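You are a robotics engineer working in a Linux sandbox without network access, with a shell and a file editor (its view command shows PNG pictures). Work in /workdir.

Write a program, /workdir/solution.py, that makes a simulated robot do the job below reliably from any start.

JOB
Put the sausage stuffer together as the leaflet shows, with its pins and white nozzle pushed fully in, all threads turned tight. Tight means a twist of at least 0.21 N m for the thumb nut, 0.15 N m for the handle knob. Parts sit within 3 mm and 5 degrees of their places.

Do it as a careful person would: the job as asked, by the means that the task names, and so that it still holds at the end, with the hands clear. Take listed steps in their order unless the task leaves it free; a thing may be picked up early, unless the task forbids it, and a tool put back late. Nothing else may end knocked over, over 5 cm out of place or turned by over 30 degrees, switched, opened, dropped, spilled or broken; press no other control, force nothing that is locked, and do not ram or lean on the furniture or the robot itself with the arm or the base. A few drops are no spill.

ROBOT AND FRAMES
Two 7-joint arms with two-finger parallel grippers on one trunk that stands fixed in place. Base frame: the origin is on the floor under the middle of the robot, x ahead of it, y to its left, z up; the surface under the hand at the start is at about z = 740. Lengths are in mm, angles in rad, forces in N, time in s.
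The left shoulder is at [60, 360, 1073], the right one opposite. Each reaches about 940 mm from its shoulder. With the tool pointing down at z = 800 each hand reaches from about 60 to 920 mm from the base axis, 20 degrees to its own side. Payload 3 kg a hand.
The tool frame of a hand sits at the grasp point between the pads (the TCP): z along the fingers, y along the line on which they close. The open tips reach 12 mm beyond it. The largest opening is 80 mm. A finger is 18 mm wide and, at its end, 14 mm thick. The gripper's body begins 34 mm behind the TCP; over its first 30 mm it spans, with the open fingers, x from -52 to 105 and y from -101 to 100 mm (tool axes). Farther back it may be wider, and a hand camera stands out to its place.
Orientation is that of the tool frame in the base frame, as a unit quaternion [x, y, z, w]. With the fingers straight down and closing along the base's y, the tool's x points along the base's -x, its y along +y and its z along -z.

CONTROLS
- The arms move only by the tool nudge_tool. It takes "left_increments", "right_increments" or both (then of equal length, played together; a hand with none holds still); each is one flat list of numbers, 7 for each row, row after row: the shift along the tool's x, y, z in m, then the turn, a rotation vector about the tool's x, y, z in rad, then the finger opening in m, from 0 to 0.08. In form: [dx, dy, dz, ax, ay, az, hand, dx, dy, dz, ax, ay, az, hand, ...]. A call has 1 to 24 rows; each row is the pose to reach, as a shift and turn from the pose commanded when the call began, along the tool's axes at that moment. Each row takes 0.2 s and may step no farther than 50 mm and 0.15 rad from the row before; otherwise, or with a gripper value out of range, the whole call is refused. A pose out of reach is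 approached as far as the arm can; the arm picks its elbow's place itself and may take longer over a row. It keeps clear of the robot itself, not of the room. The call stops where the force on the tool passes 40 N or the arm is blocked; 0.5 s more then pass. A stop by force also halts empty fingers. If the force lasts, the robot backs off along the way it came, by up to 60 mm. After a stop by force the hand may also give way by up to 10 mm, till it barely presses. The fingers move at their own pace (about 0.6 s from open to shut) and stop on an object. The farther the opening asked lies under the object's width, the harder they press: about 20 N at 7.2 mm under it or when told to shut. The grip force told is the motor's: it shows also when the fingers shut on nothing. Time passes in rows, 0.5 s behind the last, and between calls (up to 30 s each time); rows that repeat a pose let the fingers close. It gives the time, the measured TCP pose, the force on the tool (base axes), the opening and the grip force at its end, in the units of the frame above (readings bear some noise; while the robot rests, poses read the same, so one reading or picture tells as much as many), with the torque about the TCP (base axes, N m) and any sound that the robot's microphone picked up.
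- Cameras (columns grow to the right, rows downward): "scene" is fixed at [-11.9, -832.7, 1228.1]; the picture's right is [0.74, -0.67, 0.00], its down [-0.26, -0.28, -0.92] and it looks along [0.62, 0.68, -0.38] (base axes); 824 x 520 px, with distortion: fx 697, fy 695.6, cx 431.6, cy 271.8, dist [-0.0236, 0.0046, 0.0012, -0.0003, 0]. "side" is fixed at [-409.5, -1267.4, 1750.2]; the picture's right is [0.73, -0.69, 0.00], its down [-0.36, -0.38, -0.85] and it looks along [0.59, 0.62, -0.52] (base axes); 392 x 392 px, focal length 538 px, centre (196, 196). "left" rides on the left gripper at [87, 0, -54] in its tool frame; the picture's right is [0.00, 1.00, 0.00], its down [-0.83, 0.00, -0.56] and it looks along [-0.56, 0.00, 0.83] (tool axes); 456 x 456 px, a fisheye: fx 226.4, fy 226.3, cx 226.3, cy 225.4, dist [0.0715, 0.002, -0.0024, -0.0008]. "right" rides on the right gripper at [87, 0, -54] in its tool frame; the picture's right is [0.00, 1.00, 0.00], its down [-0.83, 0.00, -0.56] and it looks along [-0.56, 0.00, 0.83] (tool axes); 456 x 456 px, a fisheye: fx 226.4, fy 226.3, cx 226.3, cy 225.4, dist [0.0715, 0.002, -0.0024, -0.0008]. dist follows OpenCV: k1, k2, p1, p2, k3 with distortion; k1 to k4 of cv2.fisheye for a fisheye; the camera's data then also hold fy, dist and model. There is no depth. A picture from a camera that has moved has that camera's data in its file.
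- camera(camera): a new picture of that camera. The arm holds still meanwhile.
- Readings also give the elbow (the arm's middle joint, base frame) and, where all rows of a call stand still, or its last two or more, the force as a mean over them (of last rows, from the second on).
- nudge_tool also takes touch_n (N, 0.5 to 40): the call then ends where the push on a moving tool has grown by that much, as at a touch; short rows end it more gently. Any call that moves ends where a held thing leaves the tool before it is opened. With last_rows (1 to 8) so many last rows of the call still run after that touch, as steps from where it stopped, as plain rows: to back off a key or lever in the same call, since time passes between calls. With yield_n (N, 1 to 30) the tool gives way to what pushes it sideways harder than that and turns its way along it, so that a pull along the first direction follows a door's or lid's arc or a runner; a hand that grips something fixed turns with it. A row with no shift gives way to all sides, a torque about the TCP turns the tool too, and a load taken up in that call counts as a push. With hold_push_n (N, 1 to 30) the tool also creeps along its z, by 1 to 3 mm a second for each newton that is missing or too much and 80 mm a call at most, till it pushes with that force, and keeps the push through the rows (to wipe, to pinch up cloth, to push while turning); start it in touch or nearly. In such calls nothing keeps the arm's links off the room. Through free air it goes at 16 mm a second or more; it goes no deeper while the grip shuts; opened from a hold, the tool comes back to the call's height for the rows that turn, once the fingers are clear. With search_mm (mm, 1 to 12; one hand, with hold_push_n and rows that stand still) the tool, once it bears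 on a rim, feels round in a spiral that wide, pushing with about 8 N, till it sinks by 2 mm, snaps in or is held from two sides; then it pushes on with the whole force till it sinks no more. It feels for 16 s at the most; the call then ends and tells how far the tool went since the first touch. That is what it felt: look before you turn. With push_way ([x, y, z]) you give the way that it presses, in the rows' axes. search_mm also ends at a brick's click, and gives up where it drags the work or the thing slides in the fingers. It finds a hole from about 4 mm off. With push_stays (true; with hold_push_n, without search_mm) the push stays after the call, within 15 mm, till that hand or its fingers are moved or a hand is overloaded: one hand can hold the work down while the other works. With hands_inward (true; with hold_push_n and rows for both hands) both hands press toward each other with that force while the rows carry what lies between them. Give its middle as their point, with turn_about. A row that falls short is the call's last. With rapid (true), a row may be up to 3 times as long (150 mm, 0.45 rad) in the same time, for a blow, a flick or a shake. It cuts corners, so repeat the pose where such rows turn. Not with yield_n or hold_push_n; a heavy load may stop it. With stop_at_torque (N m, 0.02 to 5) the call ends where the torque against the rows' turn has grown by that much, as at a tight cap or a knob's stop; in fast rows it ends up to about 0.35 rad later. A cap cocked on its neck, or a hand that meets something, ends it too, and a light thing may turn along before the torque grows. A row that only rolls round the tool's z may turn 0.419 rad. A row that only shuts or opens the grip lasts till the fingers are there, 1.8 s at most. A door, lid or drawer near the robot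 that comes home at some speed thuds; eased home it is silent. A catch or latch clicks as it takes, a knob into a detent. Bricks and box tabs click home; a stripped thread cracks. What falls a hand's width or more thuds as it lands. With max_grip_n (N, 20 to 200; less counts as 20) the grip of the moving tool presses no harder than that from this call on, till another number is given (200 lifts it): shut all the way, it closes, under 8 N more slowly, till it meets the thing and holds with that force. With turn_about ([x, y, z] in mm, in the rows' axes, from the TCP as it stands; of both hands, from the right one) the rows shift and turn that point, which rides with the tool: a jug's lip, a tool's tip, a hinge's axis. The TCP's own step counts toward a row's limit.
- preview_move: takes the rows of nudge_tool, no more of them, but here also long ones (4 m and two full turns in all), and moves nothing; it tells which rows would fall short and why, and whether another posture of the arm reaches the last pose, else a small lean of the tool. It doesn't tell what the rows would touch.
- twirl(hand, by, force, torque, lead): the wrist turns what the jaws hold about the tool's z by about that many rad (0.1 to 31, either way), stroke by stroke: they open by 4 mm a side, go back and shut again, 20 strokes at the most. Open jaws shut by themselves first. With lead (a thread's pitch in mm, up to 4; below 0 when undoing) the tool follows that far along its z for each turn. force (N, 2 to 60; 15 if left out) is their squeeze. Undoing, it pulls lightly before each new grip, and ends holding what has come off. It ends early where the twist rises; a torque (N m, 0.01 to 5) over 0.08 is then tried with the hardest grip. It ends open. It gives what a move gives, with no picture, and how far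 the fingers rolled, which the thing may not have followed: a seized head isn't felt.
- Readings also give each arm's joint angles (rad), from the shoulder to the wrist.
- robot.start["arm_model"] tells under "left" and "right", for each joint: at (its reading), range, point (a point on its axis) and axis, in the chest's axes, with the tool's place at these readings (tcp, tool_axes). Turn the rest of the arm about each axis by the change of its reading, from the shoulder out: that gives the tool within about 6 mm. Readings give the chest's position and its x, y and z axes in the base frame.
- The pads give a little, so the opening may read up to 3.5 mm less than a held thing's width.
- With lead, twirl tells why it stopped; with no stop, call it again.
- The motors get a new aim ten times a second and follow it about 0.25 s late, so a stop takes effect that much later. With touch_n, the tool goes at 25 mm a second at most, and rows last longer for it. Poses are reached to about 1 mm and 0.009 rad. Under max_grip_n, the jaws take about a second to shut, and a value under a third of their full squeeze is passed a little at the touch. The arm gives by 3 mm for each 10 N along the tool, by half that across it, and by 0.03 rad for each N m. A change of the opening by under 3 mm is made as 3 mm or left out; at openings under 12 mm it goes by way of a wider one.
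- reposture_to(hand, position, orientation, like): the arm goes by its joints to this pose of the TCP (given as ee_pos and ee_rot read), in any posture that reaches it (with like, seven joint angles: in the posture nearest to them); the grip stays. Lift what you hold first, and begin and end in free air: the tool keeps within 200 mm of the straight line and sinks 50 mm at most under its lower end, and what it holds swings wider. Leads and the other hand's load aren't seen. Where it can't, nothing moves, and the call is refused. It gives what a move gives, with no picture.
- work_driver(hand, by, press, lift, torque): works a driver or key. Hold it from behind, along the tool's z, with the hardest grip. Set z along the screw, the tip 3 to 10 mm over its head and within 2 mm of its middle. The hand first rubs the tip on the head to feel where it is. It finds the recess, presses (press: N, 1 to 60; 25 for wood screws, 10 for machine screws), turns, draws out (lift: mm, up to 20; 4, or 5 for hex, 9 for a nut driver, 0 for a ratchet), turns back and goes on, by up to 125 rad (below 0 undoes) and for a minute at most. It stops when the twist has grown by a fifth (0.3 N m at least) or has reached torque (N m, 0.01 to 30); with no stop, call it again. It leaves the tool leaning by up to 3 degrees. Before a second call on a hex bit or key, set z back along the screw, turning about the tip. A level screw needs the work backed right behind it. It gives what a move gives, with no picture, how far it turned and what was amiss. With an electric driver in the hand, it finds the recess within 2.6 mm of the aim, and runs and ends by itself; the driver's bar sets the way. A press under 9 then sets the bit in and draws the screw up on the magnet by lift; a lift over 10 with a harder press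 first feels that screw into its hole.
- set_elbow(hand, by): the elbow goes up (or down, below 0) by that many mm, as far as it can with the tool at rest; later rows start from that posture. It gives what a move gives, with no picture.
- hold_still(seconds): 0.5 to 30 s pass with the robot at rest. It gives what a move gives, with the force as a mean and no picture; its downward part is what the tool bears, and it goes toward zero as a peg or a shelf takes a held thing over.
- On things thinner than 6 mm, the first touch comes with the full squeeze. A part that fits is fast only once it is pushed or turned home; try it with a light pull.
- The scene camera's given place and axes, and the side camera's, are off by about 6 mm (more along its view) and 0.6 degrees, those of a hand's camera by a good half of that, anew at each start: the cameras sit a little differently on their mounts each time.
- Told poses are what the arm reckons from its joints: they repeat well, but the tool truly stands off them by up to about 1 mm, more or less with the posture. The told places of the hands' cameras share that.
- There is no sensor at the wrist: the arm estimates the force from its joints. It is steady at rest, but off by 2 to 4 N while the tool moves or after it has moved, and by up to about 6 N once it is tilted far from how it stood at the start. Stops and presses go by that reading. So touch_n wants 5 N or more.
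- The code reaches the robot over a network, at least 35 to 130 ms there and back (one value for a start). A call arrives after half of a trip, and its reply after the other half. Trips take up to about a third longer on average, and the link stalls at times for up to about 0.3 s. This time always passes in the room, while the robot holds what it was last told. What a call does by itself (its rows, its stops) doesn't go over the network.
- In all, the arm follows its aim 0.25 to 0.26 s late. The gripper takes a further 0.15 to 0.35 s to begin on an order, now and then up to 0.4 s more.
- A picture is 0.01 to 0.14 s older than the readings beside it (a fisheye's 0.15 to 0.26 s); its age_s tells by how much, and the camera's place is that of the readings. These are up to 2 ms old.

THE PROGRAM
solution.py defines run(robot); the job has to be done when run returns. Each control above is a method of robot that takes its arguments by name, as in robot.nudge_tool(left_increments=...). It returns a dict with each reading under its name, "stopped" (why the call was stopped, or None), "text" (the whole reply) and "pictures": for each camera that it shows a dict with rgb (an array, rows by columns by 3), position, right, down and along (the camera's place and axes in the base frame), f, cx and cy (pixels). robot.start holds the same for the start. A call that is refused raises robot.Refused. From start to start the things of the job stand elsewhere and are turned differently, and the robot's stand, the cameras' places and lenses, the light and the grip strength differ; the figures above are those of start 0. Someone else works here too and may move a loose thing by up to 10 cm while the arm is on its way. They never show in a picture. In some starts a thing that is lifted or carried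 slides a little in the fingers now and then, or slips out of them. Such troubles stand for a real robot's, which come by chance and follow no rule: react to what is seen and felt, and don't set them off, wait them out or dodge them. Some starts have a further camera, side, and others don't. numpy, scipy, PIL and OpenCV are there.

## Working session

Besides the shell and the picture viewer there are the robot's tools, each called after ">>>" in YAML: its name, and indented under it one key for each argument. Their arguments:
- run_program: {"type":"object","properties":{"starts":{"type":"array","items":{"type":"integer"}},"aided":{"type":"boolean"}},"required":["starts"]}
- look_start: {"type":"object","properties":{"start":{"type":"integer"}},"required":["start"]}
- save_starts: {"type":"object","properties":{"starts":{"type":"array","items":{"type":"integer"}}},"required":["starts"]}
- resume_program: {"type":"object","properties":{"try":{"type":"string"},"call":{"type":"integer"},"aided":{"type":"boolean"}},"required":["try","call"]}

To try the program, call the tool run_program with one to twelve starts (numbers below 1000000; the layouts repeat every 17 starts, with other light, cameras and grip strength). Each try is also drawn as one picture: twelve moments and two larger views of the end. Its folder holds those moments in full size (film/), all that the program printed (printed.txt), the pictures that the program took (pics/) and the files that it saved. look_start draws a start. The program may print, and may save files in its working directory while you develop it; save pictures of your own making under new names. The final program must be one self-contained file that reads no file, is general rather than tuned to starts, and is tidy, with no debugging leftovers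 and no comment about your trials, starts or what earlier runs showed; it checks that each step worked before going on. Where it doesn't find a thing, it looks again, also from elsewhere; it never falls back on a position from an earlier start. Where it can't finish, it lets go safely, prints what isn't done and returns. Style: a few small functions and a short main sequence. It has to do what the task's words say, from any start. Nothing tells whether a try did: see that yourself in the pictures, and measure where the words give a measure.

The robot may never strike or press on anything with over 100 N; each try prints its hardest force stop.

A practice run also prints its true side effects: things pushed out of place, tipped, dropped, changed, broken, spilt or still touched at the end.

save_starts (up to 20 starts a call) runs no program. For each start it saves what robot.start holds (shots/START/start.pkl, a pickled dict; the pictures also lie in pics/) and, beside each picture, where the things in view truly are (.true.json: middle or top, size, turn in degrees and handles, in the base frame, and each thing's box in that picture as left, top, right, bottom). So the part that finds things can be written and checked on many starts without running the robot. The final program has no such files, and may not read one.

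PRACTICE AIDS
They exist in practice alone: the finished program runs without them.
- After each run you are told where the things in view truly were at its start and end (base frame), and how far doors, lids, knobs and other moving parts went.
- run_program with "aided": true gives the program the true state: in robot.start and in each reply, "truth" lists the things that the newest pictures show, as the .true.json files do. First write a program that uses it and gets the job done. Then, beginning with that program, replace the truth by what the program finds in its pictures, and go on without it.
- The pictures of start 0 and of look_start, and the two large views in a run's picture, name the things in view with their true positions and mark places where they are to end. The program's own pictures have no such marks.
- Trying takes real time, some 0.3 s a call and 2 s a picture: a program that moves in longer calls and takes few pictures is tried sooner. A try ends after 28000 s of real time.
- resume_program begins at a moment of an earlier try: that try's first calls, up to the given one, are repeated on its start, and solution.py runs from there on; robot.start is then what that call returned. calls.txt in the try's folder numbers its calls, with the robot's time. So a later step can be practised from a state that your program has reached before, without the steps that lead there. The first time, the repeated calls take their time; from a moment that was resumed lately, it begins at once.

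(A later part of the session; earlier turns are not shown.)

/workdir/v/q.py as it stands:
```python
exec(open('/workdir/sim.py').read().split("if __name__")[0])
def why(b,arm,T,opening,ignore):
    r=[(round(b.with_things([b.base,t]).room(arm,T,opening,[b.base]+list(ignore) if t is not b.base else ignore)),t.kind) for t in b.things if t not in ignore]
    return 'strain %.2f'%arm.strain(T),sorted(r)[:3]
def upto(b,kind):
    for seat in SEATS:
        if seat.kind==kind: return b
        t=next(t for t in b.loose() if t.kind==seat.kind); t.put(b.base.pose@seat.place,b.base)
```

```bash
cd /workdir && cat src/c_vision.py
```

```text
# ---------------------------------------------------------------- pictures

# Mean and spread of log red / green, log green / blue and log brightness, against the wood of the table.
PAINTS = {
    "red": ((0.8, -0.13, -0.9), (0.3, 0.1, 0.6)), "green": ((-0.72, 0.12, -0.75), (0.25, 0.13, 0.6)),
    "blue": ((-0.6, -0.68, -0.55), (0.25, 0.2, 0.6)), "orange": ((0.45, 0.58, -0.45), (0.14, 0.3, 0.6)),
    "yellow": ((0.1, 0.88, -0.5), (0.1, 0.33, 0.6)), "brown": ((0.14, 0.01, -0.62), (0.055, 0.07, 0.35)),
    "white": ((-0.125, -0.2, 0.2), (0.05, 0.07, 0.4)), "black": ((-0.125, -0.215, -1.35), (0.08, 0.1, 0.6)),
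    "paper": ((-0.1, -0.18, 0.1), (0.06, 0.07, 0.5)), "steel": ((-0.1, -0.17, -0.3), (0.06, 0.09, 0.9)),
    "metal": ((-0.1, -0.17, -0.3), (0.06, 0.09, 0.9)), "wood": ((0.085, 0.13, -0.2), (0.04, 0.06, 0.3)),
    "dark": ((-0.03, -0.08, -1.9), (0.16, 0.18, 0.55)), "table": ((0, 0, -0.15), (0.035, 0.05, 0.4)),
}


class View:
    """A picture of a hand's camera, taken at rest."""

    def __init__(self, arm, picture):
        self.arm, self.tool, self.opening, self.lens = arm, arm.pose, arm.width, picture
        self.hand = Model(*gripper_shapes(arm.width))
        self.rgb = picture["rgb"].astype(np.float32)
        axes = np.array([picture[k] for k in ("right", "down", "along")]).T
        self.told = twist([*picture["position"], *Rotation.from_matrix(axes).as_rotvec()])

    @property
    def frame(self):
        return self.told @ twist(self.arm.mount)

    def raw_tint(self):
        return np.log(cv2.GaussianBlur(self.rgb, (0, 0), 0.7) + 6) @ np.float32([[1, 0, 1 / 3], [-1, 1, 1 / 3], [0, -1, 1 / 3]])

    def tint(self):
        tint = self.raw_tint() - self.arm.wood
        is_wood = (np.abs(tint) < (0.03, 0.04, 0.5)).all(2)
        return tint - np.float32([0, 0, np.median(np.r_[tint[is_wood, 2], np.zeros(3000)])])

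    def silhouette(self, model, T, size, corner=0.0, zoom=1.0):
        mask, pixels = np.zeros((size, size), np.float32), zoom * (self.project(apply(T, model.cloud)) - corner)
        for corners in np.split((8 * pixels.clip(-size, 2 * size)).astype(np.int32), model.splits):
            cv2.fillConvexPoly(mask, cv2.convexHull(corners), 1, shift=3)
        return mask

    def unexplained(self, things):
        """1 for the pixels that show neither the hand nor one of these things."""
        size = self.rgb.shape[0]
        mask = cv2.circle(np.zeros((size, size), np.float32), (size // 2, size // 2), int(0.56 * size), 1, -1)
        for model, T in [(self.hand, self.tool), *((t.model, t.pose) for t in things)]:
            mask *= 1 - self.silhouette(model, T, size)
        return cv2.erode(mask, np.ones((3, 3)))

    def project(self, points):
        frame = self.frame
        q = (points - frame[:3, 3]) @ frame[:3, :3]
        r = np.hypot(q[..., 0], q[..., 1]) + 1e-9
        angle = np.arctan2(r, q[..., 2])
        bent = angle * np.polyval([*self.lens["dist"][::-1], 1], angle ** 2) / r
        return q[..., :2] * bent[..., None] * [self.lens["f"], self.lens["fy"]] + [self.lens["cx"], self.lens["cy"]]

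    def likeness(self, points, paint):
        return likeness(sample(self.tint, self.project(points)[None]), paint)[0]

    def sees(self, points, things):
        eye, size = self.frame[:3, 3], self.rgb.shape[0]
        px = self.project(points) - size / 2
        free = (np.abs(px).max(1) < 0.48 * size) & (np.hypot(*px.T) < 0.55 * size)
        rays = unit(points - eye)
        for T, model in [(self.tool, self.hand), *((t.pose, t.model) for t in things)]:
            middle = apply(T, model.middle) - eye
            near = free & (middle @ middle - (rays @ middle) ** 2 < (model.radius + 5) ** 2)
            if near.any():
                free[near] = ~model.hides(apply(inv(T), eye), apply(inv(T), points[near]))
        return free

    def edges(self, points, tangents, reach):
        """The strongest edge within reach pixels of each point: its place, its normal and its contrast."""
        px = self.project(points)
        along = unit(self.project(points + 0.1 * tangents) - px)
        normal = along[:, ::-1] * [1, -1]
        s = np.arange(-np.ceil(reach) - 1, np.ceil(reach) + 1.1, 0.5)
        line = px[:, None] + s[:, None] * normal[:, None]
        profile = sum(sample(self.rgb, line + k * along[:, None], cv2.INTER_CUBIC) for k in (-1, 0, 1)) / 3
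        contrast = norm(profile[:, 3:-1] - profile[:, 1:-3], axis=2)
        light = np.maximum(profile, 0) ** 2.2
        slope = norm(light[:, 2:] - light[:, :-2], axis=2)
        a, b, c = slope[:, :-2], slope[:, 1:-1], slope[:, 2:]
        contrast *= (b >= a) & (b >= c)
        best = np.argmax(contrast * np.exp(-(s[2:-2] / reach) ** 2), 1)
        a, b, c, contrast = (v[np.arange(len(px)), best] for v in (a, b, c, contrast))
        offset = s[2:-2][best] + 0.25 * np.clip((c - a) / np.maximum(2 * b - a - c, 1e-6), -1, 1)
        return px + offset[:, None] * normal, normal, contrast

    def pad_edges(self):
        """The borders of the black finger pads: points and tangents."""
        lines = [((8.4, 9.6, -4), (0, 0, 11.5)), ((-6.5, 9.1, -6.3), (13, 0, 0)), ((8.4, 3, 9.2), (0, 4, 0)), ((-9, 2, -6.3), (0, 4, 0))]
        marks = np.array([[np.add(start, (0, self.opening / 2, 0)) + k * np.array(along), along]
                          for start, along in lines for k in np.linspace(0, 1, 8)])
        marks = np.vstack([marks, marks * [1, -1, 1]])
        return apply(self.tool, marks[:, 0]), unit(marks[:, 1]) @ self.tool[:3, :3].T

    def hits(self, points, tangents, within):
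        """For each point, from 0 to 1, whether an edge runs right under it."""
        found, _, contrast = self.edges(points, tangents, 2.8 * within)
        return np.clip(contrast / 10, 0, 1) * np.exp(-(norm(found - self.project(points), axis=1) / within) ** 2)


def hiders(things, eye, points):
    return [t for t in things if t.model.hides(apply(inv(t.pose), eye), apply(inv(t.pose), points)).any()]


def likeness(tint, paint):
    """How near a tint comes to the paint, from 0 to 1."""
    mean, spread = np.float32(PAINTS[paint])
    return np.exp(-0.5 * (((tint - mean) / spread) ** 2).sum(-1))


def sample(image, pixels, how=cv2.INTER_LINEAR):
    return cv2.remap(image, pixels.astype(np.float32), None, how)


FLAT = (6, 6, 0, 0, 0, 4)
CLOSING_IN = (8, 5, 3, 2, 1.5, 1.2)


def visible_outline(view, thing, things):
    """The edge points of a thing that the view shows, in the thing's frame, about two pixels apart."""
    T = thing.pose
    eye = apply(inv(T), view.frame[:3, 3])
    points, tangents = thing.model.outline(eye, max(round(norm(eye - thing.model.middle) / 55) / 2, 1))
    placed = apply(T, points)
    keep = view.sees(placed, things) & (placed[:, 2] > TABLE + 2.5)
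    return points[keep], tangents[keep] @ T[:3, :3].T


def jogged(T, v):
    """A pose shifted, and turned on the spot, along the room's axes."""
    return pose(T[:3, 3]) @ twist(v) @ shifted(T, -T[:3, 3])


def fit(views, loose, things, reaches=(4, 3, 2, 1.5, 1.2), mounts=()):
    """Moves things, and camera mounts, till the model's edges lie on the pictures' edges.

    loose gives for each thing how far it may be off: three shifts and three turns, along the tool's axes if it
    is held, along its own if it sits on something, else along the room's."""
    if not loose and not mounts:
        return
    starts = [(thing, thing.place) for thing in loose]
    spread = np.concatenate([np.r_[s[:3], np.radians(s[3:])] for s in loose.values()] + [[3, 3, 3, 0.006, 0.006, 0.006]] * len(mounts))
    x = np.concatenate([np.zeros(6 * len(loose))] + [arm.mount for arm in mounts])
    free = np.flatnonzero(spread)

    def adopt(values):
        values = values.reshape(-1, 6)
        for (thing, start), v in zip(starts, values):
            thing.place = twist(v) @ start if isinstance(thing.on, Arm) else start @ twist(v) if thing.on else jogged(start, v)
        for arm, v in zip(mounts, values[len(starts):]):
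            arm.mount = v.copy()

    def misses(values):
        adopt(values)
        return np.concatenate([((view.project(apply(thing.pose, points)) - found) * normal).sum(1)
                               for view, thing, points, found, normal, _ in marks])

    for reach in reaches:
        marks = [(view, Thing(None, pose()), view.pad_edges()[0], *view.edges(*view.pad_edges(), reach))
                 for view in views if view.arm in mounts]
        for view, thing in itertools.product(views, things):
            if any(thing.rides(other) for other in loose):
                points, tangents = visible_outline(view, thing, things)
                if len(points):
                    marks.append((view, thing, points, *view.edges(apply(thing.pose, points), tangents, reach)))
        if not marks:
            return
        strength = np.clip(np.concatenate([m[-1] for m in marks]) / 12, 0, 1) ** 2
        miss = misses(x)
        J = np.stack([(misses(x + 1e-4 * spread * (np.arange(len(x)) == i)) - miss) / 1e-4 for i in free], 1)
        step = np.zeros(len(free))
        for _ in range(8):
            weight = strength / (1 + ((miss + J @ step) / (0.35 * reach)) ** 2) ** 2
            step = -np.linalg.solve(J.T @ (J * weight[:, None]) + np.eye(len(free)), J.T @ (weight * miss) + x[free] / spread[free])
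        x[free] += step * spread[free]
        adopt(x)


def agreement(views, thing, things, within=0.9):
    """The share of the thing's outline that has an edge right under it, and how many points that rests on."""
    hit, length, count = 0, 1e-9, 0
    for view in views:
        points, tangents = visible_outline(view, thing, things)
        if len(points):
            points = apply(thing.pose, points)
            lengths = norm(view.project(points + tangents) - view.project(points), axis=1)
            lengths *= norm(apply(thing.pose, thing.model.middle) - view.frame[:3, 3])
            hit, length, count = hit + view.hits(points, tangents, within) @ lengths, length + lengths.sum(), count + len(points)
    return hit / length, count


# ---------------------------------------------------------------- finding things

CELL, LEVEL = 4.0, 8.0
LEDGES = (0, 16, 32, 56, 128, 176)  # heights at which a part may come to lie
TABLE_AREA = np.array([[280, -720], [1120, 480]])


def finer(grid):
    return cv2.resize(grid, None, fx=3, fy=3)


class Colours:
    """How well the paints suit the space over an area of the table, level by level, in all views together."""

    def __init__(self, views, known, area):
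        coarse = np.stack(np.meshgrid(*(np.arange(*ends, 3 * CELL) for ends in area.T), indexing="ij"), -1)
        masks = [view.unexplained(known) for view in views]

        @functools.cache
        def images(paint):
            return [np.dstack([likeness(view.tint, paint) * mask, mask]) for view, mask in zip(views, masks)]

        @functools.cache
        def layer(paint, level):
            points = np.dstack([coarse, np.full(coarse.shape[:2], TABLE + (level + 0.5) * LEVEL)])
            total = sum(sample(image, finer(view.project(points))) for view, image in zip(views, images(paint)))
            return np.pad(total[..., 0] / np.maximum(total[..., 1], 1), 80)

        self.grid, self.layer = finer(coarse), layer

    def mean(self, paint, points):
        """The mean over these points, for every shift of them over the area."""
        cells, (n, m) = np.c_[np.round(points[:, :2] / CELL) + 80, (points[:, 2] - TABLE) // LEVEL].astype(int), self.grid.shape[:2]
        cells = cells[cells[:, 2] >= 0]
        return sum(self.layer(paint, level)[i:i + n, j:j + m] for i, j, level in cells) / max(len(cells), 1)

    def peaks(self, probes, T):
        """The best places for these probes, turned as in T, with their scores."""
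        score = np.mean([self.mean(paint, apply(T, inside)) - self.mean(paint, apply(T, around)) for paint, inside, around in probes], 0)
        cells = np.argwhere((score == cv2.dilate(score, np.ones((9, 9)))) & (score > 0.5 * score.max()))
        return [(score[i, j], shifted(T, [*self.grid[i, j], 0])) for i, j in cells]


def guesses(thing, colours, rest, painted):
    """Poses at which the colours suit a thing in this rest, judged by some paints of it and its riders."""
    probes = [t.model.probes(rest @ inv(thing.pose) @ t.pose, paint) for t, paint in painted]
    turns = turnings(thing.kind, rest, int(np.clip(700 / thing.model.radius, 3, 10)))
    return [(score, T @ rest) for turned in turns for score, T in colours.peaks(probes, turned @ inv(rest))]


def colouring(views, thing, things, paint=None):
    """How well a paint of the thing shows where it is thought to be, and the share of it that the best view has in sight."""
    paint = paint or thing.model.paints[0]
    inside = apply(thing.pose, thing.model.painting(paint)[0])
    others = [t for t in things if t is not thing and t is not thing.on]
    seen = [view.likeness(inside, paint)[view.sees(inside, others)] for view in views]
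    return np.concatenate([*seen, [0]]).mean(), max(map(len, seen)) / len(inside)


def evidence(views, group, things, within=1.0):
    """How strongly the pictures' edges speak for these things being where they are thought to be."""
    share, count = np.array([agreement(views, t, things, within) for t in group]).T
    return (share - 0.2) @ count / (count.sum() + 200) ** 0.5


def try_places(thing, places, views, things, within=1.0):
    """Leaves the thing at the one of these places that suits the edges best, among those that have its colour."""
    def rating(place):
        thing.place = place
        return evidence(views, [thing], things, within), max(colouring(views, thing, things, paint)[0] for paint in thing.model.paints)

    edges, colours = np.array([rating(place) for place in places]).T
    thing.place = places[np.argmax(np.where(colours > 0.65 * colours.max() - 0.1, edges * (0.5 + colours), -np.inf))]


def find(thing, views, things):
    """Searches the table for a thing that rests in its usual way, and leaves it at the best place."""
    group = [thing] + [t for t in things if t is not thing and t.rides(thing) and t.kind != "column"]
    others = [t for t in things if not t.rides(thing)]
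    reaches = np.geomspace(max(6, thing.model.radius / 25), 1.5, 5)

    def rated(guess, reaches=()):
        thing.put(guess[1])
        nearest = sorted(views, key=lambda view: norm(view.frame[:2, 3] - guess[1][:2, 3]))[:4]
        fit(nearest, {thing: FLAT}, things, reaches)
        return guess[0], thing.pose, guess[0] * evidence(nearest, group, things, 1 if len(reaches) else 2)

    best = guesses(thing, Colours(views, others, TABLE_AREA), rests(thing.kind)[0], [(t, t.model.paints[0]) for t in group])
    best = [guess for guess in sorted(best, key=lambda guess: -guess[0])[:200] if gap_to(others, thing.model, guess[1], 0) > -4]
    best = sorted((rated(guess) for guess in best[:50] if guess[0] > 0.7 * best[0][0]), key=lambda guess: -guess[2])
    thing.put(max((rated(guess, reaches) for guess in best[:8]), key=lambda guess: guess[2], default=(0, thing.pose))[1])
    fit(views, {thing: FLAT}, things, (2, 1.5))


def lookalikes(part, things):
    """The other things that have a colour like one of the part's."""
    return [t for t in things if t is not part and any(
        a == "paper" or likeness(np.float32(PAINTS[a][0]), b) > 0.1 for a in t.model.paints for b in part.model.paints)]


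def fallen_guesses(part, views, things, area):
    """Poses in any rest, on the table or on other things, at which the colours suit the part; the likeliest first."""
    colours, others = Colours(views, lookalikes(part, things), area), [t for t in things if t is not part]
    ways = [shifted(rest, height * UP) for rest in rests(part.kind) for height in LEDGES]
    found = (guess for way in ways for guess in guesses(part, colours, way, [(part, paint) for paint in part.model.paints]))
    for _, T in sorted(found, key=lambda guess: -guess[0] / np.hypot(300, norm((guess[1] - part.pose)[:2, 3])))[:2000]:
        if -10 < gap_to(others, part.model, T, 12) < (np.inf if clearance(part.model, T) < 1 else 12):
            yield T


class Cutout:
    """The stretch of a view round a part: from -1 to 1, whether a pixel has the part's colours; 0 where that says nothing."""
    SIZE, PLAY = 150, 5

    def __init__(self, view, part, things):
        eye, middle, cloud = view.frame[:3, 3], apply(part.pose, part.model.middle), apply(part.pose, part.model.cloud)
        half = view.lens["f"] * np.arctan((1.2 * part.model.radius + 12) / norm(middle - eye))
        self.view, self.model, self.frame = view, part.model, (self.SIZE, view.project(middle) - half, self.SIZE / 2 / half)
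        pixels = np.dstack(np.indices([self.SIZE + 2 * self.PLAY] * 2)[::-1] - self.PLAY) / self.frame[2] + self.frame[1]
        in_front = hiders([t for t in things if t is not part], eye, cloud + 8 * UP)
        tint = sample(view.tint, pixels)
        own = np.max([likeness(tint, paint) for paint in part.model.paints], 0)
        self.mask = sample(view.unexplained(lookalikes(part, things) + in_front), pixels)
        self.image = np.tanh(np.log((own + 1e-9) / (likeness(tint, "table") + 0.1))) * self.mask
        self.toll = ((np.indices([2 * self.PLAY + 1] * 2) - self.PLAY) ** 2).sum(0) / (25 * self.frame[2]) ** 2

    def cover(self, T):
        """How much of the colours the part's silhouette takes in, given a little play, and how much it might."""
        shadow = self.view.silhouette(self.model, T, *self.frame)
        area = (shadow * self.mask[self.PLAY:-self.PLAY, self.PLAY:-self.PLAY]).sum()
        return (cv2.matchTemplate(self.image, shadow, cv2.TM_CCORR) - area * self.toll).max(), area


def climb(rating, T, middle, axes):
    """Shifts a pose, and turns it about a middle, in ever smaller steps while its rating grows."""
    best, scale = rating(T), 1
    for _ in range(80):
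        steps = [sign * scale * (4 if axis < 3 else 0.15) * np.eye(6)[axis] for axis in axes for sign in (-1, 1)]
        score, P = max(((rating(P), P) for P in (jogged(T @ pose(middle), v) @ pose(-middle) for v in steps)), key=lambda pair: pair[0])
        best, T, scale = (score, P, scale) if score > best else (best, T, scale / 2)
        if scale < 0.05:
            break
    return best, T


def match(part, views, things):
    """Leaves a fallen part as its silhouette and its edges suit close views best. Returns how well its colours fill it."""
    model, others, middle = part.model, [t for t in things if t is not part], apply(part.pose, part.model.middle)[:2]
    poses = list(itertools.islice(fallen_guesses(part, views, things, np.array([middle - 50, middle + 50])), 400)) or [part.pose]
    part.put(poses[0])
    cutouts = [Cutout(view, part, things) for view in views]

    def cover(T):
        return sum(cutout.cover(T)[0] for cutout in cutouts)

    def rated(T, axes, loose):
        score, T = climb(cover, T, model.middle, axes)
        part.put(T)
        fit(views, {part: loose}, things, CLOSING_IN[2:])
        return score * (1 + 0.3 * agreement(views, part, things, 1.5)[0]), part.pose

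    ways = collections.defaultdict(list)
    for T in sorted(poses, key=cover, reverse=True):
        ways[round(T[2, 2], 2), clearance(model, T) < 1].append(T)
    found = [rated(T, (0, 1, 5), FLAT) for (_, on_table), best in ways.items() for T in best[:3 * on_table]]
    for T in [T for best in ways.values() for T in best[:2] if gap_to(others, model, T, 12) < 12]:
        score, T = rated(T, range(6), (3, 3, 3, 3, 3, 3))
        found += [(score / 1.05, T)] * bool(clearance(model, T) > -3 and -6 < gap_to(others, model, T, 5) < 5)
    part.put(max(found, key=lambda pair: pair[0], default=(0, poses[0]))[1])
    covered, area = np.sum([cutout.cover(part.pose) for cutout in cutouts], 0)
    return covered / (area + 300)


def table_tint(views):
    points = np.array(list(itertools.product(range(500, 900, 10), range(-550, 350, 10), [TABLE])))
    return np.median(np.vstack([sample(view.raw_tint(), view.project(points[view.sees(points, [])])[None])[0] for view in views]), 0)


def find_pads(views):
    """Sets the mount of these views' camera roughly, by where the black finger pads stand out."""
    view, brightness = views[0], np.mean([view.raw_tint()[..., 2] for view in views], 0)

    def contrast(shift):
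        view.arm.mount = np.r_[shift, 0.0, 0.0, 0.0]
        borders = view.project(view.pad_edges()[0]).reshape(2, -1, 2)
        out = 3 * unit(borders - borders.mean(1, keepdims=True))
        return (sample(brightness, borders + out) - sample(brightness, borders - out)).mean() - (norm(shift) / 40) ** 2

    contrast(max(itertools.product(np.arange(-12, 13, 1.2), np.arange(-12, 13, 1.2), range(-18, 19, 3)), key=contrast))
```

```bash
cd /workdir && cat v/trace.py && cat v/t21.py && cat v/x_drop.py | head -60 && ls runs | tail -15 && grep -h "take True" runs/067_start5[1-4]/log.txt | awk '{print $NF}' | sort -n | head -8
```

```text
import sys,glob,pickle,numpy as np,re
def rel(TR,names):
    B=[u for u in TR if u['name']=='stuffer base']
    if not B: return None
    a=np.radians(B[-1]['yaw']); R=np.array([[np.cos(a),np.sin(a)],[-np.sin(a),np.cos(a)]]); out={}
    for u in TR:
        if u['name'] in names:
            p=R@(np.array(u['centre'][:2])-B[-1]['centre'][:2])-[0,4]
            if np.hypot(*p)<135: out[u['name'][:4]+('+' if p[0]>40 else '-' if p[0]<-40 else '')]='%.1f,%.0f,y%d'%(p[1],u['centre'][2]-740,(u['yaw']-B[-1]['yaw']+180)%360-180) if u['name']!='wide nozzle' else '%.1f,%.0f'%(p[1],u['centre'][2]-740)
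    return out
if __name__=='__main__':
  for d in sys.argv[1:]:
    last={}; print(d,end=': ')
    for f in sorted(glob.glob(f'/workdir/runs/{d}/[mhl][0-9]*.pkl'),key=lambda f:int(re.findall(r'(\d+)\.pkl',f)[0])):
        s=pickle.load(open(f,'rb')); o=rel(s['truth'],('lock pin','wide nozzle')) or {}
        for k,v in o.items():
            if s['k']>4 and (k not in last or abs(float(v.split(',')[0])-float(last[k].split(',')[0]))>1.2): print('[%d k%d %s %s]'%(s['n'],s['k'],k,v),end=' '); last[k]=v
    print()
exec(open('/workdir/v/q.py').read())
for k in TOPPLED:
    for gs in TOPPLED[k][:2]: print(k,[round(MODELS[k].gap(hand_model(round(g.opening)),g.tool,20),1) for g in gs],[round(max(clearance(hand_model(round(g.opening)),r@g.tool) for r in rests(k)[1+(k=='barrel'):] if (r@g.tool)[2,2]<-.4),1) for g in gs])
print([apply(rests('barrel')[r],[0,-60,24.5]).round() for r in (2,3)])
rng=np.random.default_rng(0); R=collections.defaultdict(list); t0=time.time()
for d in sorted(glob.glob('/workdir/runs/067_*')):
  for kind,k in (('barrel',5),('plunger',7)):
    F=[f for f in glob.glob(d+'/s[0-9]*.pkl') if pickle.load(open(f,'rb'))['k']==k]
    if not F or time.time()-t0>400: continue
    b=load_state(max(F,key=lambda f:int(f.split('/s')[-1][:-4]))); t,=b.all(kind); p0=t.pose[:3,3]*[1,1,0]
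    if t.on: continue
    for i in range(3):
        for _ in range(200):
            at=p0+rng.uniform(0,.8)*(b.base.pose[:3,3]*[1,1,0]-p0)+[*rng.normal(0,50,2),0]; P=pose(at,rng.uniform(-180,180))@rests(kind)[1 if kind=='plunger' else rng.choice([2,3])]
            if lies_free(b,t,P,1): break
        t.put(P); t1=time.time(); m=stand_up(b,t)
        R[kind].append((round(heading(P[:,2])),'no' if not m else 'up' if m.place[2,2]>.9 else 'slide',at[:2].round().astype(int).tolist(),round(time.time()-t1)))
for k,v in R.items(): print(k,collections.Counter(x[1] for x in v)); print(' '.join('%d:%s%d'%(x[0],x[1][0],x[3]) for x in sorted(v))); print([x for x in v if x[1]=='no'][:12])

def experiment(R):
    rng=np.random.default_rng(int(R.start['left_ee_pos'][0]*1000+R.start['right_ee_pos'][1]*10)%100000+11)
    b=Bench(R); survey(b); parts=b.loose(); out=[]; CL=[]
    def pack(v): return dict(side=v.arm.side,tool=v.tool,opening=v.opening,pic=v.lens,truth=ST['truth'])
    def true_of(t,near):
        U=[u for u in ST['truth'] if NAMES.get(u['name'])==t.kind and not any(o is not t and getattr(o,'kind_',o.kind)==t.kind and norm(apply(o.pose,o.model.middle)-u['centre'])<12 for o in b.things)]
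        return min(U,key=lambda u:norm(near[:2]-u['centre'][:2])) if U else None
    for i in rng.permutation(len(parts)):
        t=parts[i]
        try:
            h=cheapest(x._replace(cost=x.cost+x.grip.cost) for x in holds(b,t,t.pose,itertools.product(b.arms,GRIPS[t.kind])))
            if not h or not take(b,t,h): log('SKIP',t.kind); continue
            a=h.arm; seat=[s for s in SEATS if s.kind==t.kind][-1 if rng.random()<.5 else 0]
            goal=a.within_reach(shifted(a.pose,(b.base.pose@seat.place@pose(UP*(seat.stroke+12)))[:3,3]+60*UP-t.pose[:3,3]))
            way=b.route(a,goal); P=[T for x,y in zip((a.pose,*way),way) for T in a.line(x,y,25)]
            n=int(rng.random()**1.5*len(P)*.95)+1
            if n>4: a.move(*P[:n-3])
            Q=P[max(n-3,0) if n>4 else 0:n+2]; a.nudge(Q,[0]*(len(Q)-3)+[h.grip.opening]*3 if len(Q)>3 else [h.grip.opening]*len(Q)); a.jaws(h.grip.opening)
            at=apply(t.pose,t.model.middle); low=apply(t.pose,t.model.cloud)[:,2].min()-TABLE
            a.read(R.hold_still(seconds=3)); t.put(pose())
            a.move(a.within_reach(tool_pose((*a.pose[:2,3],max(a.pose[2,3],TABLE+330)),heading(-upright(a.pose)[:3,0]),-10)),step=40); b.look(a); u=true_of(t,at)
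            log('DROP',t.kind,'from %.0f at'%low,at[:2].round(),u and ('-> %s z %s tilt %s'%(np.round(u['centre'][:2]-at[:2]),np.array(u['foot_top_z'])-740,u['tilt']),'base gap %.0f holder gap %.0f'%tuple(o.model.distance(apply(inv(o.pose),[u['centre']]))[0] for o in (b.base,b.all('holder')[0]))))
            if u:
                r=t.model.radius*(.8 if u['tilt']>10 else .6); t.put(pose(u['centre'])); t.model=Model(Round(r,(TABLE-u['centre'][2],u['foot_top_z'][1]-u['centre'][2])))
                t.kind_=t.kind; t.kind='junk'; CL.append((b.things.index(t),at,u))
            else: CL.append((b.things.index(t),at,None))
        except Trouble as e:
            log('TROUBLE',t.kind,e)
            try: let_go(b)
            except Trouble as e: log('TROUBLE2',e); break
    let_go(b); ST['all']=[]; ST['tour']=[]
    for outlook,_ in OUTLOOKS[:1]: tour(b,outlook)
    D=dict(drops=CL,tour=[pack(v) for v in ST['tour']],truth=ST['all'],close={})
    for i,at,u in CL:
        if not u or u['centre'][2]<735: continue
        D['close'][i]=[]
        try: D['close'][i]=[pack(v) for v in inspect(b,np.array(u['centre'])+rng.normal(0,4,3))]
        except Trouble as e: log('TROUBLE3',e)
    for t in b.things: t.kind=getattr(t,'kind_',t.kind)
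    save(b,None,'z'); pickle.dump(D,open('drops.pkl','wb'))
065_start48
065_start49
065_start50
067_start51
067_start52
067_start53
067_start54
067_start55
067_start56
067_start57
067_start58
067_start59
067_start60
067_start61
067_start62
3.8
3.9
4.0
4.0
4.0
4.0
13.5
13.6
```

```bash
cd /workdir && export OMP_NUM_THREADS=1 && python v/trace.py 067_start5{1,2,3,4,5,6,7,8} 067_start60 065_start{39,41,42,44,47,50}; cat v/q.py | head -40
```

```text
067_start51: [412 k5 lock- -11.0,40,y0] [412 k5 lock+ -11.0,40,y0] [461 k6 wide -134.0,39] [469 k6 wide -103.0,38] 
067_start52: [386 k5 lock- -11.0,40,y0] [386 k5 lock+ -11.1,40,y0] [435 k6 wide -131.1,39] [443 k6 wide -103.0,37] 
067_start53: [850 k5 lock- -11.7,40,y76] [850 k5 lock+ -11.5,40,y0] [905 k6 wide -106.1,38] [1443 k13 wide -107.5,38] [1495 k13 wide -103.3,38] 
067_start54: [323 k5 lock+ -12.7,40,y0] [323 k5 lock- -11.3,40,y0] [376 k6 wide -104.2,38] [1115 k13 lock+ -15.7,39,y-1] 
067_start55: [658 k5 lock- -12.4,40,y0] [658 k5 lock+ -10.9,40,y0] [717 k6 wide -133.2,40] [725 k6 wide -103.3,38] 
067_start56: [340 k5 lock+ -11.8,40,y0] [340 k5 lock- -11.2,40,y0] [414 k6 wide -104.5,38] 
067_start57: [310 k5 lock+ -11.1,40,y0] [310 k5 lock- -10.9,40,y0] [359 k6 wide -134.2,41] [367 k6 wide -103.1,37] 
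067_start58: [380 k5 lock+ -12.1,40,y0] [380 k5 lock- -10.4,40,y0] [428 k6 wide -134.8,41] [436 k6 wide -102.3,38] [609 k8 wide -104.4,38] [1010 k13 wide -102.7,38] 
067_start60: [379 k5 lock- -10.8,40,y0] [379 k5 lock+ -12.3,40,y0] [432 k6 wide -104.8,38] [952 k13 wide -103.6,38] 
065_start39: [418 k5 lock+ -11.8,40,y0] [418 k5 lock- -10.2,40,y-1] [490 k6 wide -103.7,37] 
065_start41: [334 k5 lock- -12.3,40,y0] [334 k5 lock+ -11.0,40,y1] [376 k6 wide -129.6,101] [390 k6 wide -105.0,38] 
065_start42: [270 k5 lock- -12.0,40,y0] [270 k5 lock+ -11.1,40,y0] [323 k6 wide -103.0,38] [772 k13 lock- -14.0,40,y2] [772 k13 wide -105.1,38] [821 k13 wide -103.1,38] 
065_start44: [437 k5 lock+ -11.0,40,y0] [437 k5 lock- -10.0,40,y0] [504 k6 wide -134.6,39] [512 k6 wide -104.1,37] [785 k11 lock- -11.4,40,y1] [1004 k13 wide -102.7,37] 
065_start47: [421 k5 lock+ -14.5,40,y0] [421 k5 lock- -10.5,40,y0] [469 k6 wide -134.1,40] [477 k6 wide -103.0,38] 
065_start50: [398 k5 lock- -10.9,40,y1] [398 k5 lock+ -10.4,40,y0] [450 k6 wide -130.7,39] [458 k6 wide -103.5,38] [921 k13 lock+ -12.0,40,y-1] 
exec(open('/workdir/sim.py').read().split("if __name__")[0])
def why(b,arm,T,opening,ignore):
    r=[(round(b.with_things([b.base,t]).room(arm,T,opening,[b.base]+list(ignore) if t is not b.base else ignore)),t.kind) for t in b.things if t not in ignore]
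    return 'strain %.2f'%arm.strain(T),sorted(r)[:3]
def upto(b,kind):
    for seat in SEATS:
        if seat.kind==kind: return b
        t=next(t for t in b.loose() if t.kind==seat.kind); t.put(b.base.pose@seat.place,b.base)
```

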